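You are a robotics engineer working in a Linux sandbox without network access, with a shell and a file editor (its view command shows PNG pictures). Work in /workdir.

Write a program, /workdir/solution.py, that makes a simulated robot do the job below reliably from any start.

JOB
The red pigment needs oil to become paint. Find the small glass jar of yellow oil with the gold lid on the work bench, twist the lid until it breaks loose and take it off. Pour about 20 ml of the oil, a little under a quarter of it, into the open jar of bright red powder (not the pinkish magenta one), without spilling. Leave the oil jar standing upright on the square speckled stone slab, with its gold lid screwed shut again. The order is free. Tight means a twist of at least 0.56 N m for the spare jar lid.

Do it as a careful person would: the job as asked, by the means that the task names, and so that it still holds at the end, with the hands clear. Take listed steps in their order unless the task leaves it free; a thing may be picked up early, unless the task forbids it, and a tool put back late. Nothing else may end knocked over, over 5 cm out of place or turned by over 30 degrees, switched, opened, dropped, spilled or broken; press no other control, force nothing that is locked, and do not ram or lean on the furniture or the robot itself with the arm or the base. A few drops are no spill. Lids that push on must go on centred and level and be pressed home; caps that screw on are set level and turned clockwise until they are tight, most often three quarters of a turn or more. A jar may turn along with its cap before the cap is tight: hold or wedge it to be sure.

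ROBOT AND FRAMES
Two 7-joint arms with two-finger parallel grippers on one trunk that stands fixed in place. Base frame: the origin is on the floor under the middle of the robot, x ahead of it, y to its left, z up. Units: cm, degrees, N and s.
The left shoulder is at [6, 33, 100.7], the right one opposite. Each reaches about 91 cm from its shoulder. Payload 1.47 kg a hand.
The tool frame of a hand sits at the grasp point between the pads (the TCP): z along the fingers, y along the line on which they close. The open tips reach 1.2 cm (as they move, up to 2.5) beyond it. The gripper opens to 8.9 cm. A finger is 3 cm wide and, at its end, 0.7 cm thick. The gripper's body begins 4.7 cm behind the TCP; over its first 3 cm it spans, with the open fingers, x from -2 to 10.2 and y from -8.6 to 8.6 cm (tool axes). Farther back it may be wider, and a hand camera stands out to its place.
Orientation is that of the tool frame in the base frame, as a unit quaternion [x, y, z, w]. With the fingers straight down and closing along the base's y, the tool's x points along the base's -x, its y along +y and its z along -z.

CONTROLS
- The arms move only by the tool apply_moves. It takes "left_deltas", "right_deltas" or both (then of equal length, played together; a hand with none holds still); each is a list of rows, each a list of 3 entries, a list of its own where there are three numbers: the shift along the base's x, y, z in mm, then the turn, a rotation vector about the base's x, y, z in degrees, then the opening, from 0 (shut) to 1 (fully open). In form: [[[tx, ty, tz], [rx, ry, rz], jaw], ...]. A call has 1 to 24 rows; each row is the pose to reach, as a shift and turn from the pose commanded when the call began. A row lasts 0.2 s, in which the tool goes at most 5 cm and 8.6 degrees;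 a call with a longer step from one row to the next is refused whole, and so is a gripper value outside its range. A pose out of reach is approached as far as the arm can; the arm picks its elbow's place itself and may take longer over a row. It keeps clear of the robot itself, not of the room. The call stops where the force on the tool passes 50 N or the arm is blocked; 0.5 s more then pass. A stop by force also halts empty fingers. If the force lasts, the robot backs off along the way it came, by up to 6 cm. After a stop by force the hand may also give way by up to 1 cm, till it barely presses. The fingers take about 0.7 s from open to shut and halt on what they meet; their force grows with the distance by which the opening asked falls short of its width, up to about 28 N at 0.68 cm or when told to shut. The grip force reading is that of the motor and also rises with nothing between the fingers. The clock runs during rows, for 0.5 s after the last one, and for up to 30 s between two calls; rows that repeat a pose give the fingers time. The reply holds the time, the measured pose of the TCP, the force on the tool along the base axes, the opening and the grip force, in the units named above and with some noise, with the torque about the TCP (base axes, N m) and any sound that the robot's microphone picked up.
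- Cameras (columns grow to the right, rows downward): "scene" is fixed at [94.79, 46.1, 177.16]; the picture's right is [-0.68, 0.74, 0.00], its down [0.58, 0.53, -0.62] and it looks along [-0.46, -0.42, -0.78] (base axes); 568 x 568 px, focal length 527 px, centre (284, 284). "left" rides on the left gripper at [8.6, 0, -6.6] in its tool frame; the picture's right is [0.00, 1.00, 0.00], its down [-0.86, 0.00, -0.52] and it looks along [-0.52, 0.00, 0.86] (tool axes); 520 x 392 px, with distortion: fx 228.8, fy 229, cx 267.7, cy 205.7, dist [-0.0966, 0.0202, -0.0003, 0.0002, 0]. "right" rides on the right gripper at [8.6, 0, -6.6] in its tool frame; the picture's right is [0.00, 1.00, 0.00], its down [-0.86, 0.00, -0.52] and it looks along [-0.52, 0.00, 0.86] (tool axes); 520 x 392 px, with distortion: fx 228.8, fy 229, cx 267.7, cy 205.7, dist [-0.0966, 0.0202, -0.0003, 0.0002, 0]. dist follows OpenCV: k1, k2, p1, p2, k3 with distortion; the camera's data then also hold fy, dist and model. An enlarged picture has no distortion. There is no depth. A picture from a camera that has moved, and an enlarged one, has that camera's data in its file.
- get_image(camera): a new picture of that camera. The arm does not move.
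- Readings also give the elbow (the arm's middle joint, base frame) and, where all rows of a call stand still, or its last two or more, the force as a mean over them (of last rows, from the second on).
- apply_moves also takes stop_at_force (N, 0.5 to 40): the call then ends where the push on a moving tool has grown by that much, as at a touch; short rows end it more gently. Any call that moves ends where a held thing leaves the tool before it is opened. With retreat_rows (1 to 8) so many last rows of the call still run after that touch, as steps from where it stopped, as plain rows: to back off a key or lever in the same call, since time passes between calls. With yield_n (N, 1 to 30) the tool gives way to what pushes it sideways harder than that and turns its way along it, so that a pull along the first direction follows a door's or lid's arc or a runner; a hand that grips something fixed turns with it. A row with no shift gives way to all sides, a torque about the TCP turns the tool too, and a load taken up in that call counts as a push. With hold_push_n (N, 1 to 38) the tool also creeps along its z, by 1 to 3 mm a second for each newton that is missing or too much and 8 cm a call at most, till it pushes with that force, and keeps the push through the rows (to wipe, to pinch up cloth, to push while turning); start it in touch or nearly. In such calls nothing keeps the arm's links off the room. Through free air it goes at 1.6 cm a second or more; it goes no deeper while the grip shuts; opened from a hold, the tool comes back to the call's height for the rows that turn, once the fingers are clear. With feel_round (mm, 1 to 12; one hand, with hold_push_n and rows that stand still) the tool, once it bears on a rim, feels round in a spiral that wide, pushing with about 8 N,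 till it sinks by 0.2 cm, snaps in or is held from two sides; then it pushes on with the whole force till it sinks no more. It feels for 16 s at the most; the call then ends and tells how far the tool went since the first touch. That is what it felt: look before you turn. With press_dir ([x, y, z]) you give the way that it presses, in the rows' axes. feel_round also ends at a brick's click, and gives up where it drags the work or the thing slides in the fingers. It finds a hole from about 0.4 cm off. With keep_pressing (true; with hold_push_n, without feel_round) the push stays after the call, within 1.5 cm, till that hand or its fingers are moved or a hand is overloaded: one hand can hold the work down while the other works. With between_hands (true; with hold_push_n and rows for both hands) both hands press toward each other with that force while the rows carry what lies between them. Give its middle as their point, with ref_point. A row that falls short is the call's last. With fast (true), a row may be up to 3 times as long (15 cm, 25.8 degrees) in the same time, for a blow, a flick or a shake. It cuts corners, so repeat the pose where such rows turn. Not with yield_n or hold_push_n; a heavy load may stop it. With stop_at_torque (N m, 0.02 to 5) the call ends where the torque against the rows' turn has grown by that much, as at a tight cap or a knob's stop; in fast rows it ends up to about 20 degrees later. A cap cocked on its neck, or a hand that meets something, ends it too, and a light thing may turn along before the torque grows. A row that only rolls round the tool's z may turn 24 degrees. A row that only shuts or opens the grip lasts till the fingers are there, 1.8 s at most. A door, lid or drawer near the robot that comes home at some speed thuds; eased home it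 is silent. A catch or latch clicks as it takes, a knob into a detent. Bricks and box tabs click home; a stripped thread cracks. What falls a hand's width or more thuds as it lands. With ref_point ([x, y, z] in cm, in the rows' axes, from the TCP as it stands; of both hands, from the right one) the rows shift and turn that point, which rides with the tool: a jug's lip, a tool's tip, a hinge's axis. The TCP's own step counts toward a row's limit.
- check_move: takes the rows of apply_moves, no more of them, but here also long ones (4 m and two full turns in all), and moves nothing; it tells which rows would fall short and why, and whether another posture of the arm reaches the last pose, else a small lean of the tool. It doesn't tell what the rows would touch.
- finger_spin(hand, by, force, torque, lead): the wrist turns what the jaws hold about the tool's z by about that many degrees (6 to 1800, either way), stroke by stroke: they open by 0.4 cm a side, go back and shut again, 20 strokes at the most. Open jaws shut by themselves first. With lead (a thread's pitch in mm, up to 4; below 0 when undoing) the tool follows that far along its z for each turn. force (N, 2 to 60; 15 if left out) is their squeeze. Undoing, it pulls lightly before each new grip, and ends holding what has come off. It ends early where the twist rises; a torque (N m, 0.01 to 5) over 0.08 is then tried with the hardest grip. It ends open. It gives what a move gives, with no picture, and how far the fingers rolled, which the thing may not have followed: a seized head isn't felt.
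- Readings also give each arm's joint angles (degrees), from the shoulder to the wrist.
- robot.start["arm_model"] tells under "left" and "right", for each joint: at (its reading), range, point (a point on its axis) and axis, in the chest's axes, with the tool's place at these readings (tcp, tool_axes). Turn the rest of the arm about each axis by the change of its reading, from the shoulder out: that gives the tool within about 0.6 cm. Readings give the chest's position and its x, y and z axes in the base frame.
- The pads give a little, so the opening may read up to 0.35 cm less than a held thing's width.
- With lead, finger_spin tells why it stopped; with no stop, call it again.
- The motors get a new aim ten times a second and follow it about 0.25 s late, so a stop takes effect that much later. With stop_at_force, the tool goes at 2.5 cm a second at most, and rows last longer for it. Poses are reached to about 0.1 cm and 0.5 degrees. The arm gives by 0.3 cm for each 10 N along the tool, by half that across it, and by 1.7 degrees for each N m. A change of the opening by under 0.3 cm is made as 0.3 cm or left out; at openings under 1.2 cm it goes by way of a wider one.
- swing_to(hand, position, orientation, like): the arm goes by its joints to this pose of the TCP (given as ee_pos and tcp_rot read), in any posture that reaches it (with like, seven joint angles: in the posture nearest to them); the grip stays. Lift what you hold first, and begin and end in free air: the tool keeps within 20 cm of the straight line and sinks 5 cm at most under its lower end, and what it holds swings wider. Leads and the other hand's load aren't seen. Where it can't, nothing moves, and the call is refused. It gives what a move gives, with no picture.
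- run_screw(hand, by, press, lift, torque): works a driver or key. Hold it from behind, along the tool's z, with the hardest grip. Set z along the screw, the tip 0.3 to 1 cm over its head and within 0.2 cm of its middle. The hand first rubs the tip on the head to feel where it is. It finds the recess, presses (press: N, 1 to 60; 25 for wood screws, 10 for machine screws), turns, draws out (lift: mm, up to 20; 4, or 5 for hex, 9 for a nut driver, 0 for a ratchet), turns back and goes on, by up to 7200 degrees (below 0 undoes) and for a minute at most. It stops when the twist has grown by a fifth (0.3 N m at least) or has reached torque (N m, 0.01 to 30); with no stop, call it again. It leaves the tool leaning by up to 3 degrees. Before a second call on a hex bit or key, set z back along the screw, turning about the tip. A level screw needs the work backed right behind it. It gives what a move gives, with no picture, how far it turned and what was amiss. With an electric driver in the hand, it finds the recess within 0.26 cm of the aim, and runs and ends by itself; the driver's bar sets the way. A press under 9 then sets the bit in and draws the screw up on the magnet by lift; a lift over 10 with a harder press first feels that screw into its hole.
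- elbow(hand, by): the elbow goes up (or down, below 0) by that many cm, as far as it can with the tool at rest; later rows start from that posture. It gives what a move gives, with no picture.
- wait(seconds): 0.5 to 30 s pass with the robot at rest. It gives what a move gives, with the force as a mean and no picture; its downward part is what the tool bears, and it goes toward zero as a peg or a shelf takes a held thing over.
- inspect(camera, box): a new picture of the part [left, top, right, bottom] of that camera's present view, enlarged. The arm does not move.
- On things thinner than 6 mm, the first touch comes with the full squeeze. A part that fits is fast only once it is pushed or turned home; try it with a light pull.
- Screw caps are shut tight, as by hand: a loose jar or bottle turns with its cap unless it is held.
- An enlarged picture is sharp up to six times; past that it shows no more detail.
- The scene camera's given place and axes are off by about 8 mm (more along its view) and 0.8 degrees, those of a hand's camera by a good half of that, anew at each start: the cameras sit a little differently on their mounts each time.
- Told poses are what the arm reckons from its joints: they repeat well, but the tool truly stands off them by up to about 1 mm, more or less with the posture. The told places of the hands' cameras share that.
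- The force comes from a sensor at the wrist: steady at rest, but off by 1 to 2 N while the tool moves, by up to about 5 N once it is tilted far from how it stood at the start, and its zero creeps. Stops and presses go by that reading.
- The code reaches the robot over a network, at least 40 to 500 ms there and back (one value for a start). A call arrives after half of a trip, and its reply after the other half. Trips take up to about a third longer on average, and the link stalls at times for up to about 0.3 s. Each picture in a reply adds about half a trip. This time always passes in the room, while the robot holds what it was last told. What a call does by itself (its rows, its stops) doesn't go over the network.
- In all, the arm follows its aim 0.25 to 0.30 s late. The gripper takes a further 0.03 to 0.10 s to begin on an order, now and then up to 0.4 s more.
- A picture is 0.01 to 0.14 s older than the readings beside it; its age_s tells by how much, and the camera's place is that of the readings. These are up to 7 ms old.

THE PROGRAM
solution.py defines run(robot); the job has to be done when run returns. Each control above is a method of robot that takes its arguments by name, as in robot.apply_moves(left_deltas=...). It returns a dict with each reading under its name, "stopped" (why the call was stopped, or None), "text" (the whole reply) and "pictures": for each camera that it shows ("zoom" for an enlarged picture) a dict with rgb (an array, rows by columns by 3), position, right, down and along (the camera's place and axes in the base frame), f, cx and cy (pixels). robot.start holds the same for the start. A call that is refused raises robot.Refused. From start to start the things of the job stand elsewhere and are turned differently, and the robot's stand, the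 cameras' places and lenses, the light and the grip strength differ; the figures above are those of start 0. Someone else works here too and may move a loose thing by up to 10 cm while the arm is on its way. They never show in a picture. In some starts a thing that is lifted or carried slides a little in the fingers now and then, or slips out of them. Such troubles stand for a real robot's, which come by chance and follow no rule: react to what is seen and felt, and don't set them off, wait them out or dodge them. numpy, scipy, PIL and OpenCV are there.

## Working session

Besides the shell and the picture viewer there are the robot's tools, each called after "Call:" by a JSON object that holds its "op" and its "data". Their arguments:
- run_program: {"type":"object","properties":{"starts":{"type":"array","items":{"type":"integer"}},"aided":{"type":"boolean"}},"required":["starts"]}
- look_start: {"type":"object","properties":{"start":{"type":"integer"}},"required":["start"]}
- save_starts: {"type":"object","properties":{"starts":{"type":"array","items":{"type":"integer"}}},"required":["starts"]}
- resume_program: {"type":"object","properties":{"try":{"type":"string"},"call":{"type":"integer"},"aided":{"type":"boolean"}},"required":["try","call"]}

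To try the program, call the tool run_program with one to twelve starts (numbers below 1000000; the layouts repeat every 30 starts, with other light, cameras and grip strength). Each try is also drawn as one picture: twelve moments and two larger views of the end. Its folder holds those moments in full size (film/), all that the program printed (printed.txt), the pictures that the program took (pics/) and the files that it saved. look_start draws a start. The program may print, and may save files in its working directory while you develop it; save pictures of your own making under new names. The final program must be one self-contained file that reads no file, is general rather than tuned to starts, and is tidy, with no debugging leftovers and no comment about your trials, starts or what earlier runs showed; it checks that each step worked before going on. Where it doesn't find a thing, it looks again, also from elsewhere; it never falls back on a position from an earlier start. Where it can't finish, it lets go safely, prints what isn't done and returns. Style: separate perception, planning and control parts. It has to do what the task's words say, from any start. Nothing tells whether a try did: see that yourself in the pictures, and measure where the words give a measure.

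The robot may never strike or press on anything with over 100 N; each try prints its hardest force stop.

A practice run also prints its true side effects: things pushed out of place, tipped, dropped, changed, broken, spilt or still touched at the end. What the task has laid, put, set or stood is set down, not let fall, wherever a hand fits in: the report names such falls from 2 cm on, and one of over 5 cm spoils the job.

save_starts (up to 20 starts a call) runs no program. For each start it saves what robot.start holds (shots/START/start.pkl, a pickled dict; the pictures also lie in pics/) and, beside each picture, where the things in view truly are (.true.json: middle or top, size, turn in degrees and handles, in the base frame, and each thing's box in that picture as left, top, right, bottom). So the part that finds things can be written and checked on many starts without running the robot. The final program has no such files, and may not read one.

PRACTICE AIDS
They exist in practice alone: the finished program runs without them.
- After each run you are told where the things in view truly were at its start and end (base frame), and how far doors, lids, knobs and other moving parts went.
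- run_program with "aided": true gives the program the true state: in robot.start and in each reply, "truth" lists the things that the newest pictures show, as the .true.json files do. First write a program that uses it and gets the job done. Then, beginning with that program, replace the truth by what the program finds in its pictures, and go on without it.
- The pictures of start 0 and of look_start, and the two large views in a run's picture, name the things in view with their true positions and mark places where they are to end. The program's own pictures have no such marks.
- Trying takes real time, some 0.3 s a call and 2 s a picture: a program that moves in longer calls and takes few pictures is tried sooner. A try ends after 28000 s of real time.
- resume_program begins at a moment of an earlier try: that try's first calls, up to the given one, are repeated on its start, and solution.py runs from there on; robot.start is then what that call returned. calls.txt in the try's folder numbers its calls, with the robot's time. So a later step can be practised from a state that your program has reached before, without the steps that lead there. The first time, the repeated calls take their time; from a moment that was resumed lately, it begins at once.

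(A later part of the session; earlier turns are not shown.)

```bash
cd /workdir && cat src/e_hand.py; cat dev/spy.py; cat dev/build.sh
```

```text
# ======================================================================================
# Control: the hands
# ======================================================================================

class Unfinished(Exception):
    """A step could not be done."""


class Link:
    """The robot, with its latest readings."""

    def __init__(self, robot):
        self.robot, self.readings = robot, robot.start

    def call(self, control, **arguments):
        try:
            reply = getattr(self.robot, control)(**arguments)
        except self.robot.Refused as refusal:
            raise Unfinished(f"{control} was refused: {refusal}") from refusal
        if "left_ee_pos" in reply:
            self.readings = reply
        return reply

    def picture(self, camera):
        return self.call("get_image", camera=camera)["pictures"][camera]

    def wait(self, seconds):
        self.call("wait", seconds=seconds)


class Hand:
    """One arm with its gripper and camera."""

    def __init__(self, link, name):
        self.link, self.name, self.eye = link, name, Eye()
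        self.opening = 1.0

    def _read(self, what):
        return np.array(self.link.readings[f"{self.name}_{what}"], float)

    @property
    def position(self):
        return self._read("ee_pos")

    @property
    def axes(self):
        return Rotation.from_quat(self._read("tcp_rot")).as_matrix()

    @property
    def width(self):
        return float(self._read("grip_width"))

    def holds(self, radius):
        """Whether the fingers are shut on something of this radius."""
        return self.opening == 0 and abs(self.width - 2 * radius) < 0.45

    def look(self):
        return self.link.picture(self.name)

    def zoom(self, picture, point, radius):
        """An enlarged picture of what lies within the radius of a point in the picture."""
        camera = Camera(picture, self.eye.mount)
        size = np.array(picture["rgb"].shape[1::-1])
        half = size / 2 * min(2 * radius * camera.pixels_per_cm(point) / size[1], 1)
        middle = np.clip(camera.project(point), half, size - half)
        box = [int(edge) for edge in (*(middle - half), *(middle + half))]
        return self.link.call("inspect", camera=self.name, box=box)["pictures"]["zoom"]

    def _rows(self, poses):
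        position, axes = self.position, self.axes
        return {f"{self.name}_deltas": [
            [((p - position) * 10).tolist(), rotation_vector(a @ axes.T).tolist(), self.opening]
            for p, a in poses]}

    def reaches(self, poses):
        return "fall short" not in self.link.call("check_move", **self._rows(poses))["text"]

    def try_follow(self, poses, **options):
        """Run through the poses, one row each. Returns why the hand stopped short, or None."""
        for first in range(0, len(poses), 24):
            reply = self.link.call("apply_moves", **self._rows(poses[first:first + 24]), **options)
            if reply["stopped"]:
                return reply["stopped"]
        position, axes = poses[-1]
        astray = np.linalg.norm(rotation_vector(axes @ self.axes.T))
        if "hold_push_n" not in options and (np.linalg.norm(position - self.position) > 1.5
                                             or astray > 6):
            return "the pose is out of reach"
        return None

    def follow(self, poses, **options):
        reason = self.try_follow(poses, **options)
        if reason:
            raise Unfinished(f"the {self.name} hand stopped short: {reason}")

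    def line(self, position=None, axes=None, step=3.0, turn_step=7.0):
        """Poses along the straight way from here to a pose."""
        shift = np.zeros(3) if position is None else position - self.position
        swivel = np.zeros(3) if axes is None else rotation_vector(axes @ self.axes.T)
        rows = int(np.ceil(max(np.linalg.norm(shift) / step, np.linalg.norm(swivel) / turn_step, 1)))
        return [(self.position + shift * k / rows, turn(swivel * k / rows) @ self.axes)
                for k in range(1, rows + 1)]

    def move(self, position=None, axes=None, step=3.0):
        self.follow(self.line(position, axes, step))

    def rise(self, height):
        self.move(self.position + height * UP)

    def feel(self, position, axes=None, force=5.0, step=0.5):
        """Go slowly towards a pose. Returns whether the hand met something on the way."""
        return bool(self.try_follow(self.line(position, axes, step), stop_at_force=force))

    def settle(self, position, axes):
        """Go to a pose and correct what the first move leaves over."""
        for _ in range(3):
            self.move(position, axes, step=1.5)
            if (np.linalg.norm(position - self.position) < 0.06
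                    and np.linalg.norm(rotation_vector(axes @ self.axes.T)) < 0.4):
                break

    def swing(self, position, axes, posture):
        reply = self.link.call("swing_to", hand=self.name, position=position.tolist(),
                               orientation=Rotation.from_matrix(axes).as_quat().tolist(),
                               like=[float(angle) for angle in posture])
        if reply["stopped"]:
            raise Unfinished(f"the {self.name} arm was stopped: {reply['stopped']}")

    def grip(self, opening):
        self.opening = opening
        self.try_follow(self.line())

    def park(self, places=PARKED):
        """Go high up, out of the other hand's way, with the camera looking down."""
        place = np.array(places[self.name])
        if self.position[2] < 112:
            self.try_follow(self.line(at(self.position, 113)))
        if np.linalg.norm(place - self.position) > 1:
            self.swing(place, tool_axes(0, 55), top_posture(self.name, 0))

    def level_frame(self):
        """Upright axes whose y is the line on which the fingers close."""
        closing = heading(azimuth_of(self.axes[:, 1]))
        return np.column_stack([np.cross(closing, UP), closing, UP])


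"""Development wrapper: logs calls and compares estimates with the truth; the program itself never sees the truth."""
import sys, pickle, contextlib, traceback, functools, time
import numpy as np
import prog
np.set_printoptions(precision=2,suppress=True,linewidth=220)
class Spy:
    def __init__(s,robot):
        s.r=robot; s.Refused=robot.Refused; s.known={}; s.n=0; s.last=robot.start; s.saved=[]; s.rel={}; s.hook=None; s.tag=''; s.real={}
        s.note(robot.start); s.start={k:v for k,v in robot.start.items() if k!='truth'}
    def note(s,r):
        for t in r.get('truth') or []:
            o=s.known.get(t['name'])
            if o and 'dye root' not in t['name'] and np.linalg.norm(np.array(o['centre'])-t['centre'])>.75:
                held='spare' in t['name'] and min(s.last['left_grip_width'],s.last['right_grip_width'])<7.2
                if not held: print('  MOVED',s.n,s.last['time_s'],t['name'],o['centre'],t['centre'])
            s.known[t['name']]=t
    def __getattr__(s,name):
        def f(**k):
            if s.hook: k=s.hook(s,name,k) or k
            t0=time.time(); r=getattr(s.r,name)(**k); s.n+=1; s.real[name]=s.real.get(name,0)+time.time()-t0
            if 'left_ee_pos' in r: s.last=r
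            if r.get('stopped'): print('    STOP',s.n,name,r['stopped'][:130])
            std=('time_s','left_','right_','chest','stopped in','taken','every row')
            ex=[l[:200] for l in r['text'].split('\n') if l and not l.startswith(std) and 'joints allow' not in l and 'times; it has' not in l]
            if ex: print('    ',s.n,name,ex)
            s.note(r)
            if 'left_ee_pos' in r and s.known:
                for h in ('left','right'):
                    if not 5<r[h+'_grip_width']<6.9: s.rel.pop(h,None); continue
                    p=np.array(r[h+'_ee_pos']); R=prog.Rotation.from_quat(r[h+'_tcp_rot']).as_matrix()
                    n='spare jar lid' if R[2,2]<-.98 else 'spare jar'
                    if not any(t['name']==n for t in r.get('truth') or []): continue
                    v=R.T@(np.array(s.known[n]['centre'])-p)
                    if h in s.rel and np.linalg.norm(v-s.rel[h])>.25: print('  SLIDE',s.n,r['time_s'],h,n,v-s.rel[h],'tilt',s.known[n]['tilt'],'w',r[h+'_grip_width'],'z',s.known[n]['foot_top_z']); s.rel[h]=v
                    s.rel.setdefault(h,v)
            for c,p in r.get('pictures',{}).items():
                s.saved.append(dict(pic=p,cam=k.get('camera'),tag=s.tag,n=s.n,known=dict(s.known),last={a:b for a,b in s.last.items() if a not in('pictures','truth','text')}))
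            return {a:b for a,b in r.items() if a!='truth'}
        return f
    def T(s,n): return np.array(s.known[n]['centre']) if n in s.known else np.full(3,np.nan)
def watch(spy):
    def wrap(cls,name,after=None):
        f=getattr(cls,name); f=getattr(f,'__wrapped__',f)
        @functools.wraps(f)
        def g(self,*a,**k):
            old=spy.tag; spy.tag=name
            if after is None: print(f'[{spy.n} t={spy.last["time_s"]}] {cls.__name__}.{name}',*[x for x in a if not isinstance(x,dict) and not callable(x)])
            try: r=f(self,*a,**k)
            finally: spy.tag=old
            if after: 
                m=after(self,r,*a,**k)
                if m: print(f'  [{spy.n}] {name}',m)
            elif r is not None: print(f'  [{spy.n}] {name} ->',r)
            return r
        setattr(cls,name,g)
    def fit(self,r,pic,shape,*a,**k):
        if r is None: return 'None'
        L=spy.known.get('spare jar'); 
        ref=spy.T('spare jar lid') if shape is prog.LID else spy.T('red pigment jar')*[1,1,0]+[0,0,86] if shape is prog.POWDER else spy.T('spare jar')+r.axis*4.3
        return f"{'lid' if shape is prog.LID else 'red' if shape is prog.POWDER else 'rim'} in {spy.tag} at {r.centre} err {r.centre-ref} lean {prog.lean(r.axis):.1f} sup {r.support:.2f}"
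    wrap(prog.Eye,'fit',fit); wrap(prog.Eye,'locate_jar',lambda self,r,*a,**k: fit(self,r,*a,**k)+f' m {self.mount}')
    def look(self,r):
        e=lambda a,n: 'None' if a is None else '%.1f'%prog.gap(a,spy.T(n))
        return f"red {e(self.red_jar,'red pigment jar')} slab {e(self.slab and self.slab.centre,'granite grinding slab')}"
    wrap(prog.Bench,'look',look)
    for cls in (prog.Carrier,prog.Holder,prog.Capper,prog.Job,prog.Bench):
        for n in ('search','bring','_grasp','_carry','_set_down','_seek_even_ground','take_hold','regrip','pour_at','_aim','_tip','_stand_jar','_lid_is_home','_survey','_unscrew','_lay_lid_down','_pick_up_lid','_seek_lid','_seat','_tighten','screw_on','_turn','let_go'):
            if hasattr(cls,n): wrap(cls,n)
    for cls,n in ((prog.Carrier,'_see_jar'),(prog.Carrier,'_slid'),(prog.Holder,'_close'),(prog.Holder,'_jar_is_firm'),(prog.Holder,'_see_red_jar'),(prog.Capper,'_lid_in_hand'),(prog.Capper,'_see_lid_lying'),(prog.Holder,'lid_on_neck')):
        if hasattr(cls,n): wrap(cls,n,lambda *a,**k: None)
    def grip(self,r,o):
        l=spy.last; h=self.name; t=spy.known.get('spare jar lid',{})
        return f"{h} {o} p {self.position} w {self.width} g {l[h+'_grasp_force']} F {l[h+'_force']} T {l[h+'_wrist_torque']} J {np.round(l[h+'_joint angles']).astype(int)} lid {t.get('centre')} {t.get('yaw')} {t.get('tilt')} jar {spy.T('spare jar')} {spy.known.get('spare jar',{}).get('yaw')}"
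    wrap(prog.Hand,'grip',grip)
    wrap(prog.Link,'wait',lambda self,r,s: f"{s} tilt {prog.lean(prog.Rotation.from_quat(spy.last['right_tcp_rot']).as_matrix()@prog.tool_axes(0,8).T@prog.UP):.2f} J {np.round(spy.last['right_joint angles']).astype(int)}")
    lv=getattr(prog.oil_level,'__wrapped__',prog.oil_level)
    @functools.wraps(lv)
    def level(*a): r=lv(*a); print('  level',r); return r
    prog.oil_level=level
def main(robot,body=None,hook=None,keep=True):
    with open('log.txt','w') as f, contextlib.redirect_stdout(f):
        spy=Spy(robot); spy.hook=hook; watch(spy); t=time.time()
        try: (body or prog.run)(spy)
        except Exception: traceback.print_exc(file=f)
        print('END calls',spy.n,'sim',spy.last['time_s'],'real %.0f'%(time.time()-t),'pics',len(spy.saved),{k:round(v) for k,v in spy.real.items()})
        if keep: pickle.dump(dict(shots=spy.saved),open('shots.pkl','wb'))
    print(*[l[:150] for l in open('log.txt') if l.startswith(('Stopped','Not done','poured','Poured','All steps','Traceback','END','  MOVED'))][:12],sep='')
cd /workdir; cat src/*.py > dev/prog.py
```

```bash
cd /workdir && cat src/f_job.py
```

```text
# ======================================================================================
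# Control: what stands where
# ======================================================================================

class Bench:
    """What is known of the things on the bench, renewed by looking."""

    def __init__(self, link, hands):
        self.link, self.hands = link, hands
        self.jar = self.red_jar = self.slab = self.clutter = None
        self.sights = []
        self._not_the_jar = np.zeros(PLAN.shape[:2], bool)

    def scene(self):
        return Sight(self.link.picture("scene"))

    def look(self):
        """Take a picture with each camera and note where the red jar and the slab are now."""
        self.sights = [self.scene()] + [Sight(hand.look(), hand.eye.mount) for hand in self.hands]
        self.note_slab(self.sights)
        self.note_red_jar(self.sights)

    def note_red_jar(self, sights):
        near = [] if self.red_jar is None else [around(self.red_jar, 14)]
        for where in near + [True]:
            red_jar = find_red_jar(sights, where)
            if red_jar is not None:
                self.red_jar = red_jar
                return

    def note_slab(self, sights):
        slab = find_slab(sights, True if self.slab is None else around(self.slab.centre, 14))
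        if slab is not None:
            self.slab = slab

    def note_jar(self):
        """Look for the lid of the shut jar in the latest pictures; whether it was found."""
        near = [] if self.jar is None else [around(self.jar, 14)]
        for where in near + [True]:
            for foot in (BENCH_Z, SLAB_Z):
                jar = find_lid(self.sights, foot + LID_HEIGHT, where & ~self._not_the_jar)
                if jar is not None:
                    self.jar = jar
                    return True
        return False

    def rule_out(self, place):
        self._not_the_jar |= around(place, 2.5)

    def note_clutter(self):
        self.clutter = Clutter(self.sights, self.jar, self.red_jar)

    def search(self):
        """Look, from several places if need be, till all three things have been seen."""
        seen_jar = False
        for lookout in [None] + LOOKOUTS:
            if lookout:
                for hand in self.hands:
                    hand.park(lookout)
            self.look()
            seen_jar = self.note_jar() or seen_jar
            if seen_jar and self.red_jar is not None and self.slab is not None:
                break
        if not seen_jar:
            raise Unfinished("the oil jar was not found")
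        self.note_clutter()

    def top_under(self, place):
        """The height of the surface at a place."""
        return SLAB_Z if self.slab is not None and self.slab.outside(place) < 0 else BENCH_Z

    def even_under(self, place):
        """Whether the jar would stand wholly on the slab or wholly on bare bench there."""
        outside = np.inf if self.slab is None else self.slab.outside(place)
        if outside < 0:
            return outside < -JAR_RADIUS - 1
        return min(outside - 1, self.clutter.to_anything(place)[0]) > JAR_RADIUS + 0.5


# ======================================================================================
# Control: carrying the shut jar
# ======================================================================================

class Carrier:
    """Moves the shut jar, gripped from above and kept close over the bench."""

    def __init__(self, hand, bench):
        self.hand, self.bench = hand, bench
        self.lid = None         # the lid's middle in the tool frame while the jar is held

    def bring(self, goal, arrived):
        """Carry the jar to goal() till arrived() holds; ends with the open hand over the jar."""
        self.hand.eye.forget_jar()
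        self._go_over_jar(swing=True)
        for _ in range(8):
            if not self._see_jar():
                self.hand.park()
                self.bench.search()
                self._go_over_jar(swing=True)
            elif arrived():
                return
            elif self._grasp():
                self._carry(goal)
                self._set_down()
                self._go_over_jar()
        raise Unfinished("the oil jar could not be carried to its place")

    def let_go(self):
        if self.lid is not None:
            self._set_down()

    def _axes(self):
        azimuth = choose_top_azimuth(self.hand.name, self.bench.jar, self.bench.clutter)
        return azimuth, tool_axes(azimuth, TOP_PITCH)

    def _go_over_jar(self, swing=False):
        azimuth, axes = self._axes()
        over = at(self.bench.jar, BENCH_Z + 26)
        if swing:
            self.hand.swing(over, axes, top_posture(self.hand.name, azimuth))
        else:
            self.hand.move(over, axes)

    def _see_jar(self):
        """Make sure from above where the jar is, and go after it if it has been moved."""
        bench, hand = self.bench, self.hand
        for _ in range(3):
            expected = bench.jar
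            bench.look()
            if not bench.note_jar():
                return False
            bench.note_clutter()
            if gap(bench.jar, expected) > 5:
                self._go_over_jar()
                continue
            picture = hand.look()
            lid = at(bench.jar, bench.top_under(bench.jar) + LID_HEIGHT)
            loose = hand.eye.fit(picture, LID, lid, spread=ANY_HEIGHT, reach=2)
            if loose.support < 0.5 or abs(loose.centre[2] - lid[2]) > 3:
                bench.rule_out(bench.jar)
                return False
            return self._locate(picture)
        return False

    def _locate(self, picture):
        bench = self.bench
        lid = at(bench.jar, bench.top_under(bench.jar) + LID_HEIGHT)
        fit = self.hand.eye.locate_jar(picture, LID, lid)
        if fit:
            bench.jar = fit.centre[:2]
        return fit is not None

    def _grasp(self):
        """Close in on the jar, looking on the way, and grip it; whether it is held."""
        bench, hand = self.bench, self.hand
        axes = self._axes()[1]
        foot = bench.top_under(bench.jar)
        for twist, height in ((35, 17.0), (0, 12.0)):
            expected = bench.jar
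            hand.move(at(expected, foot + height), turn(UP * twist) @ axes)
            if not self._locate(hand.look()) or gap(bench.jar, expected) > 1.5:
                self._go_over_jar()
                return False
        hand.move(at(bench.jar, foot + 12))
        if not hand.feel(at(bench.jar, foot + TOP_GRASP_HEIGHT), axes, step=1):
            hand.grip(0)
            if hand.holds(JAR_RADIUS):
                hand.eye.jar_pinched(hand.position, hand.axes[:, 1])
                self._locate(hand.look())
                self.lid = hand.axes.T @ (at(bench.jar, foot + LID_HEIGHT) - hand.position)
                return True
            hand.grip(1)
        hand.rise(8)
        self._go_over_jar()
        return False

    def _lid_in_base(self):
        return self.hand.position + self.hand.axes @ self.lid

    def _slid(self, picture):
        """See how the jar hangs in the fingers; whether it has slid or is gone."""
        hand = self.hand
        if hand.width < 5:
            self.lid = None
            return True
        expected = self._lid_in_base()
        fits = [hand.eye.fit(picture, LID, expected - drop * UP, hand.level_frame(), IN_FINGERS)
                for drop in (0, 1.5, 3)]
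        fit = max(fits, key=lambda fit: fit.support)
        if fit.support < 0.35:
            return True
        if expected[2] - fit.centre[2] < 0.6 and lean(fit.axis) < 10:
            return False
        self.lid = hand.axes.T @ (fit.centre - hand.position)
        return True

    def _go(self, places, foot, **options):
        """Take the jar along the places with its foot at this height; why it stopped, or None."""
        hand = self.hand
        axes, poses = hand.axes, []
        outwards = azimuth_of(hand.position[:2] - SHOULDER[hand.name])
        for place in places:
            turned = turn(UP * (azimuth_of(place - SHOULDER[hand.name]) - outwards)) @ axes
            poses.append((at(place, foot + LID_HEIGHT) - turned @ self.lid, turned))
        return hand.try_follow(poses, **options)

    def _carry(self, goal):
        """Carry in short legs, with a look after each; ends early where the jar slides."""
        bench, hand = self.bench, self.hand
        passed, target, route = [bench.jar], None, []
        for _ in range(30):
            if target is None or gap(goal(), target) > 3:
                target = goal()
                route = carry_route(passed[-1], target, bench.clutter)
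            if not len(route):
                return
            leg, route = route[:5], route[5:]
            by_slab = bench.slab is not None and bench.slab.outside([passed[-1], *leg]).min() < 7
            foot = SLAB_Z + 1.3 if by_slab else BENCH_Z + 1.8
            rise = foot + LID_HEIGHT - self._lid_in_base()[2]
            stopped = abs(rise) > 0.4 and hand.try_follow(hand.line(hand.position + rise * UP, step=1))
            stopped = stopped or self._go(leg, foot, **({"stop_at_force": 6} if by_slab else {}))
            picture = hand.look()
            bench.jar = hand.position[:2]
            if self._slid(picture) or stopped:
                self._seek_even_ground(passed, foot)
                return
            passed += list(leg)
            if by_slab:
                bench.note_slab([Sight(picture, hand.eye.mount), bench.scene()])

    def _seek_even_ground(self, passed, foot):
        """Go back along the way, if need be, to where the jar can be set down."""
        if self.lid is None or self.bench.even_under(self.bench.jar):
            return
        place = next((place for place in passed[::-1] if self.bench.even_under(place)), passed[0])
        self.hand.feel(self.hand.position + (foot + LID_HEIGHT - self._lid_in_base()[2]) * UP)
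        here = self._lid_in_base()[:2]
        self._go(np.linspace(here, place, int(gap(here, place) / 2) + 2), foot, stop_at_force=8)

    def _set_down(self):
        """Lower the jar till it stands, let go and rise."""
        hand = self.hand
        if self.lid is not None:
            lid = self._lid_in_base()
            self.bench.jar = lid[:2]
            down = lid[2] - LID_HEIGHT - BENCH_Z + 1
            hand.feel(hand.position - down * UP, force=3, step=0.25)
        self.lid = None
        hand.grip(1)
        hand.eye.forget_jar()
        hand.rise(10)


# ======================================================================================
# Control: holding the jar and pouring
# ======================================================================================

class Holder:
    """The hand that holds the jar from the side, reads its level and pours."""

    def __init__(self, hand, bench):
        self.hand, self.bench = hand, bench
        self.azimuth = None
        self.jar = None         # where the jar stands, as this hand sees it
        self.mouth = None       # the middle of the jar's mouth in the tool frame
        self.engaged = False    # whether the fingers are round the jar
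        self.pour = None        # the plan of the pour while the jar is aloft

    def take_hold(self, station):
        """Come up to the shut jar, looking on the way, and grip it; whether it is held."""
        hand, bench = self.hand, self.bench
        self.azimuth, self.jar = station.azimuth, bench.jar
        ahead = heading(self.azimuth)
        position, axes = holder_pose(self.jar, self.azimuth)
        hand.swing(position - 12 * ahead + 15 * UP, axes, HOLD_POSTURE)
        crowding = station_cost(station, bench.clutter, bench.slab)
        bench.look()
        bench.note_clutter()
        if not self._locate(LID) or station_cost(station, bench.clutter, bench.slab) > crowding + 9:
            return False
        self.engaged = True
        for short in (12, 6, 0):
            position = holder_pose(self.jar, self.azimuth)[0] - short * ahead
            if hand.feel(position, axes, force=6, step=1.5) or not self._locate(LID):
                break
        else:
            if self._close(LID):
                return True
        self.let_go()
        return False

    def let_go(self):
        """Stand the jar on the bench, open the fingers and draw back."""
        if self.pour:
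            self._stand_jar()
        if self.engaged:
            self.engaged = False
            self.hand.grip(1)
            self.hand.move(self.hand.position - 10 * heading(self.azimuth) + UP)
            self.hand.rise(18)

    def _locate(self, shape, picture=None):
        height = LID_HEIGHT if shape is LID else JAR_HEIGHT
        fit = self.hand.eye.locate_jar(picture or self.hand.look(), shape,
                                       at(self.jar, BENCH_Z + height))
        if fit is None or gap(fit.centre, self.jar) > 2:
            return False
        self.jar = fit.centre[:2]
        return True

    def _close(self, shape):
        hand = self.hand
        hand.settle(*holder_pose(self.jar, self.azimuth))
        hand.grip(0)
        if not hand.holds(JAR_RADIUS):
            return False
        hand.eye.jar_pinched(hand.position, hand.axes[:, 1])
        if not self._locate(shape, None if shape is LID else self._rim_picture()):
            return False
        self.mouth = hand.axes.T @ (at(self.jar, BENCH_Z + JAR_HEIGHT) - hand.position)
        return True

    def _rim_picture(self):
        return self.hand.zoom(self.hand.look(), at(self.jar, BENCH_Z + JAR_HEIGHT - 0.7), 3.3)

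    def regrip(self):
        """Let the open jar stand free, look into it and grip it anew; the oil's level, or None."""
        hand, levels = self.hand, []
        hand.grip(1)
        hand.eye.forget_jar()
        for raised in (0, 3, 5, 4, 6.5):
            position, axes = holder_pose(self.jar, self.azimuth)
            hand.move(at(hand.position, position[2] + raised), axes)
            picture = self._rim_picture()
            if self._locate(RIM, picture) and raised:
                level = oil_level(picture, hand.eye.mount, self.jar)
                levels += [] if level is None else [level]
            if len(levels) > 1 and np.ptp(levels[-2:]) < 0.08:
                break
        position, axes = holder_pose(self.jar, self.azimuth)
        hand.move(at(position, hand.position[2]))
        if hand.feel(position, axes, step=1) or not self._close(RIM):
            raise Unfinished("the open jar could not be gripped again")
        return float(np.median(levels)) if levels else None

    def lid_on_neck(self):
        """The fit of a lid that lies or is screwed on the held jar, or None."""
        fit = self.hand.eye.fit(self.hand.look(), LID, at(self.jar, BENCH_Z + LID_HEIGHT),
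                                spread=ON_NECK)
        return fit if fit.support > 0.5 else None

    def pour_at(self, onset, tilt):
        """Pour at a tilt and stand the jar back on the bench. Returns the tilt that was reached.
< truncated lines 355-428 >
...d, pour = self.hand, self.pour
        brink = min(onset, tilt) - 4
        hand.follow(pour.path(pour.READY, (brink, 0, 0), 8))
        hand.follow(pour.path((brink, 0, 0), (tilt - 1.2, 0, 0), int(tilt - brink) + 1))
        for _ in range(8):
            if tilt - self._tilt() < 0.15:
                break
            hand.follow([pour.pose(min(tilt, self._tilt() + 0.5))])
        hand.link.wait(6)
        reached = self._tilt()
        hand.follow(pour.path((tilt, 0, 0), (45, 1, 0), 6))
        hand.link.wait(1.5)
        return reached

    def _stand_jar(self):
        """Right the jar, bring it back over its place and lower it till it stands."""
        hand, pour = self.hand, self.pour
        position, axes = holder_pose(self.jar, self.azimuth)
        if self._tilt() > 10:
            hand.move(at(hand.position, max(hand.position[2], pour.pose(*pour.UPRIGHT)[0][2])))
            hand.move(axes=tool_axes(pour.azimuth, HOLD_PITCH))
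        if gap(hand.position, position) > 1:
            hand.move(at(position, hand.position[2]), axes, step=2.5)
        if hand.position[2] > position[2] + 5:
            hand.move(position + 4.5 * UP, axes, step=2.5)
        hand.feel(position - 0.3 * UP, axes, force=3, step=0.25)
        self.pour = None


# ======================================================================================
# Control: the lid
# ======================================================================================

class Capper:
    """The hand that unscrews the lid of the held jar, lays it aside and screws it on again."""

    SWING = 45.0            # degrees to either side; more would bring it to the holder's camera
    THREAD_PITCH = 1.35
    LOOSE_OPENING = 0.84
    TORQUE = TIGHT_NM + 0.2

    def __init__(self, hand, holder, bench):
        self.hand, self.holder, self.bench = hand, holder, bench
        self.offset = np.zeros(2)   # the jar's place for this hand less that for the holder
        self.bias = None            # what a fit of the lid between the fingers is off by
        self.lid = None             # the middle of the lid where it was last laid down
        self.carrying = False

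    def take_off(self):
        self._survey()
        self._unscrew()
        for _ in range(4):
            if self._lay_lid_down():
                return
            self._pick_up_lid()
        raise Unfinished("the lid could not be laid aside")

    def screw_on(self):
        """Screw the lid tight and check it; a lid that sits askew is taken off and set anew."""
        for _ in range(4):
            self._pick_up_lid()
            if self._seat():
                tight = self._tighten()
                self.let_go()
                if tight and self._lid_is_home():
                    return
                self._unscrew()
            if self._lay_lid_down():
                self.holder.regrip()
        raise Unfinished("the lid could not be screwed tight")

    def let_go(self):
        """Lay a loose lid down, open the fingers and rise."""
        hand = self.hand
        if self.carrying:
            self._lay_lid_down()
        if hand.opening < 1:
            hand.grip(1)
            hand.rise(4)
            hand.move(at(hand.position, BENCH_Z + 20), self._axes(0))

    def _jar(self, height):
        """The point on the jar's axis at this height over the middle of the shut lid."""
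        return at(self.holder.jar + self.offset, BENCH_Z + LID_HEIGHT + height)

    def _axes(self, roll):
        return tool_axes(self.holder.azimuth + roll, 90)

    def _axes_beside_jar(self, place):
        """Fingers down, with the bulk of the hand turned away from the jar."""
        return tool_axes(np.clip(azimuth_of(place[:2] - self.holder.jar), -30, 120), 90)

    def _survey(self):
        """Look at the lid from three sides, which also shows where this hand's camera sits."""
        hand = self.hand
        hand.eye.forget_jar()
        hand.swing(self._jar(14), self._axes(0), LID_POSTURE)
        for roll, height in ((0, 14), (self.SWING, 7), (-self.SWING, 5)):
            hand.move(self._jar(height), self._axes(roll))
            fit = hand.eye.locate_jar(hand.look(), LID, self._jar(0))
            if fit is None:
                raise Unfinished("the lid could not be made out from above")
            self.offset = fit.centre[:2] - self.holder.jar

    def _grip_lid(self, lid, axes):
        hand, position = self.hand, lid + LID_GRASP_ABOVE * UP
        if hand.opening != self.LOOSE_OPENING:
            hand.grip(self.LOOSE_OPENING)
        hand.move(at(position, max(hand.position[2], position[2])), axes)
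        if hand.position[2] > position[2] + 1 and hand.feel(position):
            raise Unfinished("something is in the way of the fingers at the lid")
        hand.settle(position, axes)
        hand.grip(0)
        if not hand.holds(LID_RADIUS):
            raise Unfinished("the fingers did not close on the lid")

    def _lid_in_hand(self):
        """The fit of the lid between the fingers, or None."""
        hand = self.hand
        if not hand.holds(LID_RADIUS):
            return None
        expected = hand.position - LID_GRASP_ABOVE * UP
        fit = hand.eye.fit(hand.look(), LID, expected, hand.level_frame(), IN_FINGERS, reach=1.2)
        return fit if fit.support > 0.5 else None

    def _turn(self, angle, **options):
        """Turn the lid about the jar's axis, following the thread; why it stopped, or None."""
        hand = self.hand
        axis = at(self._jar(0), hand.position[2])
        poses = [(axis + turn(UP * a) @ (hand.position - axis) + UP * self.THREAD_PITCH * a / 360,
                  turn(UP * a) @ hand.axes) for a in np.linspace(0, angle, int(abs(angle) / 4))[1:]]
        return hand.try_follow(poses, **options)

    def _unscrew(self):
        """Turn the lid stroke by stroke till a light pull lifts it off."""
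        hand = self.hand
        for stroke in range(8):
            self._grip_lid(self._jar(0.2 if stroke else 0), self._axes(-self.SWING))
            if self.bias is None:
                fit = self._lid_in_hand()
                self.bias = hand.axes.T @ (fit.centre - self._jar(0)) if fit else np.zeros(3)
            if self._turn(self.SWING + 20) or stroke == 0:
                continue
            if not hand.feel(hand.position + 1.5 * UP, force=4, step=0.15) or not hand.holds(LID_RADIUS):
                self.carrying = True
                return
        raise Unfinished("the lid did not come off")

    def _carry_lid(self, position, axes):
        """Rise over the jar's top and go across; whether the lid is still in the fingers."""
        hand = self.hand
        for goal in ((at(hand.position, position[2]), None), (position, axes)):
            stopped = hand.holds(LID_RADIUS) and hand.try_follow(hand.line(*goal))
            if stopped and hand.holds(LID_RADIUS):
                raise Unfinished(f"the hand with the lid stopped short: {stopped}")
        self.carrying = hand.holds(LID_RADIUS)
        return self.carrying

    def _lay_lid_down(self):
        """Lay the lid on a bare spot and wait over it; whether it got there."""
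        hand, bench = self.hand, self.bench
        place = choose_lid_place(self.holder.jar, self.holder.azimuth, bench.clutter, bench.slab)
        self.lid = None
        if not self._carry_lid(at(place, self._jar(5)[2]), self._axes_beside_jar(place)):
            return False
        lid = at(place, BENCH_Z + LID_HALF)
        hand.feel(lid + 5 * UP, step=1)
        hand.feel(lid + (LID_GRASP_ABOVE - 0.5) * UP, force=3, step=0.2)
        self.lid, self.carrying = hand.position - LID_GRASP_ABOVE * UP, False
        hand.grip(self.LOOSE_OPENING)
        hand.rise(4)
        return True

    def _see_lid_lying(self, place):
        """The middle of a lid that lies near this place under the hand, or None."""
        expected = at(place, self.bench.top_under(place) + LID_HALF)
        fit = self.hand.eye.fit(self.hand.look(), LID, expected, spread=LYING, reach=1.5)
        return fit.centre if fit.support > 0.5 else None

    def _seek_lid(self):
        """Look for a lid that has slipped or been moved; its middle and the axes to grip it."""
        hand, bench = self.hand, self.bench
        hand.grip(self.LOOSE_OPENING)
        hand.move(at(hand.position, BENCH_Z + 26))
        fit = self.holder.lid_on_neck()
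        if fit:
            return fit.centre + at(self.offset, 0), self._axes(0)
        where = around(hand.position, 30) & ~around(self.holder.jar, 5)
        for _ in range(3):
            sights = [bench.scene(), Sight(hand.look(), hand.eye.mount)]
            place = find_lid(sights, BENCH_Z + LID_HALF, where)
            if place is None:
                hand.move(self._jar(20) + 8 * heading(self.holder.azimuth), self._axes(0))
                continue
            axes = self._axes_beside_jar(place)
            hand.move(at(place, BENCH_Z + 14), axes)
            lid = self._see_lid_lying(place)
            if lid is not None:
                return lid, axes
            where &= ~around(place, 3)
        raise Unfinished("the lid was not found again")

    def _pick_up_lid(self):
        lid = None if self.lid is None else self._see_lid_lying(self.lid)
        if lid is None:
            self._grip_lid(*self._seek_lid())
        else:
            self._grip_lid(lid, self._axes_beside_jar(lid))
        self.carrying = True

    def _seat(self):
        """Set the lid level on the neck; whether it has sunk over the rim."""
        hand, low_enough = self.hand, self._jar(0.55)[2]
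        for _ in range(3):
            fit = self._carry_lid(self._jar(5), self._axes(self.SWING)) and self._lid_in_hand()
            if not fit:
                return False
            middle = hand.axes.T @ (fit.centre - hand.position) - self.bias
            axes = turn(np.degrees(np.cross(fit.axis, UP))) @ hand.axes
            hand.settle(self._jar(1.4) - axes @ middle, axes)
            hand.feel(hand.position - 1.6 * UP, force=4, step=0.12)
            if (hand.position + hand.axes @ middle)[2] > low_enough:
                hand.try_follow(hand.line() * 3, hold_push_n=6, feel_round=4)
            if (hand.position + hand.axes @ middle)[2] < low_enough:
                self.carrying = False
                return True
        return False

    def _tighten(self):
        """Turn the lid clockwise stroke by stroke; whether the torque has been reached."""
        for _ in range(6):
            stopped = self._turn(-2 * self.SWING + 15, hold_push_n=5, stop_at_torque=self.TORQUE)
            if stopped and "torque" in stopped:
                return True
            self._grip_lid(self._jar(0.05), self._axes(self.SWING - 10))
        return False

    def _lid_is_home(self):
        """Whether the lid sits level and all the way down on the jar."""
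        fit = self.holder.lid_on_neck()
        return bool(fit) and fit.centre[2] < self._jar(0.2)[2] and lean(fit.axis) < 3


# ======================================================================================
# The job
# ======================================================================================

class Job:
    def __init__(self, robot):
        link = Link(robot)
        self.left, self.right = Hand(link, "left"), Hand(link, "right")
        self.bench = Bench(link, (self.left, self.right))
        self.holder = Holder(self.right, self.bench)
        self.capper = Capper(self.left, self.holder, self.bench)
        self.carriers = {hand: Carrier(hand, self.bench) for hand in (self.left, self.right)}
        self.undone = ["take the lid off", "pour the oil", "screw the lid shut",
                       "stand the jar on the slab"]

    def do(self):
        self.bench.search()
        self.hold_jar()
        self.capper.take_off()
        self.undone.remove("take the lid off")
        if attempt(self.dose):
            self.undone.remove("pour the oil")
        else:
            self.holder.regrip()
        self.capper.screw_on()
        self.undone.remove("screw the lid shut")
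        self.put_on_slab()
        self.undone.remove("stand the jar on the slab")

    def let_go(self):
        """Set down whatever is still held and take the hands away from it."""
        for worker in (*self.carriers.values(), self.capper, self.holder):
            attempt(worker.let_go)

    def hold_jar(self):
        """Bring the jar to where both hands can work on it, and hold it there."""
        bench = self.bench
        for _ in range(4):
            goal = choose_station(bench.jar, bench.clutter, bench.slab).place
            if goal is not bench.jar:
                near, other = (self.right, self.left) if bench.jar[1] < -3 else (self.left, self.right)
                other.park()
                self.carriers[near].bring(lambda: goal, lambda: gap(bench.jar, goal) < 1.5)
            self.left.park()
            if self.holder.take_hold(choose_side(bench.jar, bench.clutter, bench.slab)):
                return
            bench.search()
        raise Unfinished("the oil jar could not be taken hold of")

    def dose(self):
        """Pour, read how far the level has sunk, and add what is missing."""
        bench, holder = self.bench, self.holder
        first = level = holder.regrip()
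        lag = 0.0           # how much higher the level stays than the tilt alone would have it
        for _ in range(5):
            bench.note_red_jar([bench.scene()])
            if level is None or bench.red_jar is None:
                raise Unfinished("the oil's level or the red jar could not be seen")
            target = first - (DOSE_ML - 0.3) / ML_PER_CM
            tilt = holder.pour_at(tilt_for(level - lag), tilt_for(target - lag))
            level = holder.regrip()
            if tilt is not None and level is not None:
                poured = (first - level) * ML_PER_CM
                print(f"Poured {poured:.1f} ml of oil so far.")
                if poured > DOSE_ML - 2:
                    return
                lag = level - level_left(tilt)
        raise Unfinished("too little oil came out")

    def put_on_slab(self):
        bench = self.bench
        self.holder.let_go()
        self.right.move(self.right.position + [-3, -8, 6])
        bench.jar = self.holder.jar
        if bench.slab is None:
            bench.search()
        if bench.slab is None:
            raise Unfinished("the slab was not found")
        self.carriers[self.left].bring(lambda: slab_goal(bench.slab),
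                                       lambda: bench.slab.outside(bench.jar) < -JAR_RADIUS - 2)


def attempt(step):
    """Run a step; whether it came to its end."""
    try:
        step()
    except Unfinished as trouble:
        print(f"Stopped: {trouble}.")
        return False
    return True


def run(robot):
    job = Job(robot)
    attempt(job.do)
    job.let_go()
    print("Not done: " + "; ".join(job.undone) + "." if job.undone else "All steps are done.")
```

```bash
cd /workdir && sed -n 345,450p src/f_job.py; ls runs | tail -40; cat dev/data.py
```

```text
        return float(np.median(levels)) if levels else None

    def lid_on_neck(self):
        """The fit of a lid that lies or is screwed on the held jar, or None."""
        fit = self.hand.eye.fit(self.hand.look(), LID, at(self.jar, BENCH_Z + LID_HEIGHT),
                                spread=ON_NECK)
        return fit if fit.support > 0.5 else None

    def pour_at(self, onset, tilt):
        """Pour at a tilt and stand the jar back on the bench. Returns the tilt that was reached.

        It comes back without pouring, and returns None, if the jar slides in the fingers.
        """
        reached = None
        self.pour = Pour(self.bench.red_jar, self.azimuth, self.mouth)
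        try:
            self.hand.try_follow(self.hand.line(self.hand.position + 2 * UP, step=0.7))
            if self._jar_is_firm():
                self.hand.move(at(self.hand.position, BENCH_Z + 22), step=2.5)
                if self._aim():
                    reached = self._tip(onset, tilt)
        finally:
            self._stand_jar()
        return reached

    def _jar_is_firm(self):
        """See how the open jar sits in the fingers; whether it is fit to pour from."""
        hand = self.hand
        if not hand.holds(JAR_RADIUS):
            return False
        frame = hand.axes @ tool_axes(0, HOLD_PITCH).T
        expected = hand.position + hand.axes @ self.mouth
        fit = hand.eye.fit(hand.look(), RIM, expected, frame, IN_FINGERS, reach=1.2)
        if fit.support < 0.4 or np.linalg.norm(fit.centre - expected) > 1.2:
            return False
        self.pour.mouth = hand.axes.T @ (fit.centre - hand.position)
        return True

    def _aim(self):
        """Bring the half-tipped jar over the red jar's mouth; whether it is ready to pour."""
        hand, pour = self.hand, self.pour
        self._choose_pour_azimuth()
        hand.move(*pour.pose(*pour.UPRIGHT), step=2.5)
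        hand.follow(pour.path(pour.UPRIGHT, pour.LOOK, 8))
        for sidestep in (0, 0, 0, 8, -8, 0, 0):
            hand.move(pour.pose(*pour.LOOK)[0] + sidestep * heading(pour.azimuth + 90))
            red_jar = self._see_red_jar(14, 0.45)
            if red_jar is None:
                self.bench.note_red_jar([self.bench.scene()])
                pour.red_jar = self.bench.red_jar
                continue
            moved, pour.red_jar = gap(red_jar, pour.red_jar), red_jar
            self.bench.red_jar = red_jar
            if moved > 2.5 or sidestep:
                continue
            hand.move(*pour.pose(*pour.READY))
            red_jar = self._see_red_jar(5, 0.2)
            if red_jar is not None and gap(red_jar, pour.red_jar) < 2:
                return self._jar_is_firm()
        raise Unfinished("the red jar's mouth could not be made out")

    def _choose_pour_azimuth(self):
        pour = self.pour
        for twist in (0, -15, 15, -30, 30, -45):
            pour.azimuth = self.azimuth + twist
            if self.hand.reaches([pour.pose(*pour.UPRIGHT), pour.pose(*pour.LOOK), pour.pose(60),
                                  pour.pose(80)]):
                return
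        raise Unfinished("the red jar is out of reach")

    def _see_red_jar(self, radius, support):
        picture, eye = self.hand.look(), self.hand.eye
        rough = find_red_jar([Sight(picture, eye.mount)], around(self.pour.red_jar, radius))
        if rough is None:
            return None
        fit = eye.fit(picture, POWDER, at(rough, BENCH_Z), spread=FILLED, reach=2.5)
        return fit.centre[:2] if fit.support > support else None

    def _tilt(self):
        return lean(self.hand.axes @ tool_axes(0, HOLD_PITCH).T @ UP)

    def _tip(self, onset, tilt):
        """Tip slowly past the tilt where the oil starts to run, let it drain, and tip back."""
        hand, pour = self.hand, self.pour
        brink = min(onset, tilt) - 4
        hand.follow(pour.path(pour.READY, (brink, 0, 0), 8))
        hand.follow(pour.path((brink, 0, 0), (tilt - 1.2, 0, 0), int(tilt - brink) + 1))
        for _ in range(8):
            if tilt - self._tilt() < 0.15:
                break
            hand.follow([pour.pose(min(tilt, self._tilt() + 0.5))])
        hand.link.wait(6)
        reached = self._tilt()
        hand.follow(pour.path((tilt, 0, 0), (45, 1, 0), 6))
        hand.link.wait(1.5)
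        return reached

    def _stand_jar(self):
        """Right the jar, bring it back over its place and lower it till it stands."""
        hand, pour = self.hand, self.pour
        position, axes = holder_pose(self.jar, self.azimuth)
        if self._tilt() > 10:
            hand.move(at(hand.position, max(hand.position[2], pour.pose(*pour.UPRIGHT)[0][2])))
            hand.move(axes=tool_axes(pour.azimuth, HOLD_PITCH))
        if gap(hand.position, position) > 1:
            hand.move(at(position, hand.position[2]), axes, step=2.5)
003_start1
004_start25
005_start25
006_start25
007_start25
008_start25
009_start25
010_start25
011_start1
011_start3
012_start0
012_start11
012_start13
012_start17
012_start2
012_start22
012_start25
012_start28
012_start7
012_start9
013_start1
014_start4
015_start2
015_start4
016_start0
016_start1
016_start10
016_start12
016_start14
016_start15
016_start16
016_start17
016_start3
016_start5
016_start6
016_start8
017_start16
018_start16
import pickle, json, glob, numpy as np, cv2
def start(n):
    st=pickle.load(open(f'/workdir/shots/{n}/start.pkl','rb')); T={}
    for c in ('left','right','scene'):
        for t in json.load(open(f'/workdir/shots/{n}/pics/000_{c}.true.json'))['things']: T[t['name']]=t
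    return st,T
def runs(pat='01[12]_start*'):
    for f in sorted(glob.glob(f'/workdir/runs/{pat}/shots.pkl')): yield f.split('/')[-2],pickle.load(open(f,'rb'))
def grid(ims,cols,out,w=None):
    if w: ims=[cv2.resize(i,(w,int(i.shape[0]*w/i.shape[1])),interpolation=cv2.INTER_AREA if w<i.shape[1] else cv2.INTER_CUBIC) for i in ims]
    H=max(i.shape[0] for i in ims); W=max(i.shape[1] for i in ims); n=-(-len(ims)//cols)
    G=np.zeros((n*H,cols*W,3),np.uint8)
    for k,i in enumerate(ims):
        if i.ndim==2: i=np.dstack([i]*3)
        G[k//cols*H:k//cols*H+i.shape[0],k%cols*W:k%cols*W+i.shape[1]]=i
    cv2.imwrite(out,G[...,::-1])
def label(im,t):
    im=np.ascontiguousarray(im); cv2.putText(im,str(t),(3,14),0,0.5,(0,0,0),3); cv2.putText(im,str(t),(3,14),0,0.5,(255,255,0),1); return im
```

```bash
cd /workdir && for s in 14 15 16 17 5; do echo == $s; grep -n -E "SLIDE|STOP|MOVED|Stopped" runs/016_start$s/log.txt | cut -c1-220; done; grep -l SLIDE runs/*/log.txt
```

```text
== 14
27:    STOP 27 apply_moves stopped in row 10 (right hand): the force on the tool changed by as much as was asked; the commanded pose now lies on the row's li
53:  SLIDE 71 112.3 left spare jar lid [ 0.   -0.03 -0.41] tilt 0 w 6.05 z [94.7, 95.7]
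55:  SLIDE 74 118.5 left spare jar lid [ 0.01  0.04 -0.84] tilt 0 w 6.01 z [98.5, 99.5]
56:    STOP 76 apply_moves stopped in row 19 (left hand): the force on the tool changed by as much as was asked; the commanded pose now lies on the row's lin
71:    STOP 100 apply_moves stopped in row 7 (right hand): the held thing left the tool; the commanded pose is now the measured one
73:Stopped: the right hand stopped short: stopped in row 7 (right hand): the held thing left the tool; the commanded pose is now the measured one.
75:  MOVED 103 162.2 spare jar [40.5, 3.4, 89.4] [36.8, 4.0, 89.3]
83:Stopped: the open jar could not be gripped again.
== 15
24:    STOP 25 apply_moves stopped in row 10 (right hand): the force on the tool changed by as much as was asked; the commanded pose now lies on the row's li
46:  SLIDE 56 59.7 left spare jar [-0.68 -0.04  1.86] tilt 0 w 6.55 z [86.0, 94.6]
52:    STOP 59 apply_moves stopped in row 3 (left hand): the force on the tool changed by as much as was asked; the commanded pose now lies on the row's line
79:    STOP 110 apply_moves stopped in row 20 (left hand): the force on the tool changed by as much as was asked; the commanded pose now lies on the row's lin
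94:    STOP 132 apply_moves stopped in row 5 (right hand): the held thing left the tool; the commanded pose is now the measured one
96:    STOP 134 apply_moves stopped in row 15 (right hand): the force on the tool changed by as much as was asked; the commanded pose now lies on the row's li
97:Stopped: the right hand stopped short: stopped in row 5 (right hand): the held thing left the tool; the commanded pose is now the measured one.
99:  MOVED 135 161.7 spare jar [43.6, -0.6, 89.3] [40.2, 1.9, 89.3]
107:Stopped: the open jar could not be gripped again.
== 16
21:    STOP 23 apply_moves stopped in row 10 (right hand): the force on the tool changed by as much as was asked; the commanded pose now lies on the row's li
48:    STOP 72 apply_moves stopped in row 20 (left hand): the force on the tool changed by as much as was asked; the commanded pose now lies on the row's lin
63:    STOP 96 apply_moves stopped in row 6 (right hand): the held thing left the tool; the commanded pose is now the measured one
65:Stopped: the right hand stopped short: stopped in row 6 (right hand): the held thing left the tool; the commanded pose is now the measured one.
74:Stopped: the open jar could not be gripped again.
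== 17
27:    STOP 27 apply_moves stopped in row 9 (right hand): the force on the tool changed by as much as was asked; the commanded pose now lies on the row's lin
54:    STOP 77 apply_moves stopped in row 20 (left hand): the force on the tool changed by as much as was asked; the commanded pose now lies on the row's lin
69:    STOP 101 apply_moves stopped in row 5 (right hand): the held thing left the tool; the commanded pose is now the measured one
71:Stopped: the right hand stopped short: stopped in row 5 (right hand): the held thing left the tool; the commanded pose is now the measured one.
73:  MOVED 104 150.2 spare jar [40.8, 3.6, 89.4] [36.7, 4.3, 89.4]
81:Stopped: the open jar could not be gripped again.
== 5
14:  SLIDE 19 22.4 right spare jar [-0.56  0.11  1.95] tilt 0 w 6.39 z [86.0, 94.6]
20:    STOP 21 apply_moves stopped in row 3 (right hand): the force on the tool changed by as much as was asked; the commanded pose now lies on the row's lin
36:    STOP 40 apply_moves stopped in row 10 (right hand): the force on the tool changed by as much as was asked; the commanded pose now lies on the row's li
63:    STOP 87 apply_moves stopped in row 20 (left hand): the force on the tool changed by as much as was asked; the commanded pose now lies on the row's lin
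88:  SLIDE 131 167.0 right spare jar [-0.25 -0.   -0.05] tilt 2 w 6.53 z [90.1, 99.0]
89:    STOP 132 apply_moves stopped in row 20 (right hand): the force on the tool changed by as much as was asked; the commanded pose now lies on the row's li
105:    STOP 153 apply_moves stopped in row 9 (left hand): the force on the tool changed by as much as was asked; the commanded pose now lies on the row's line
106:Stopped: something is in the way of the fingers at the lid.
runs/012_start17/log.txt
runs/012_start2/log.txt
runs/012_start22/log.txt
runs/012_start25/log.txt
runs/016_start1/log.txt
runs/016_start14/log.txt
runs/016_start15/log.txt
runs/016_start5/log.txt
```

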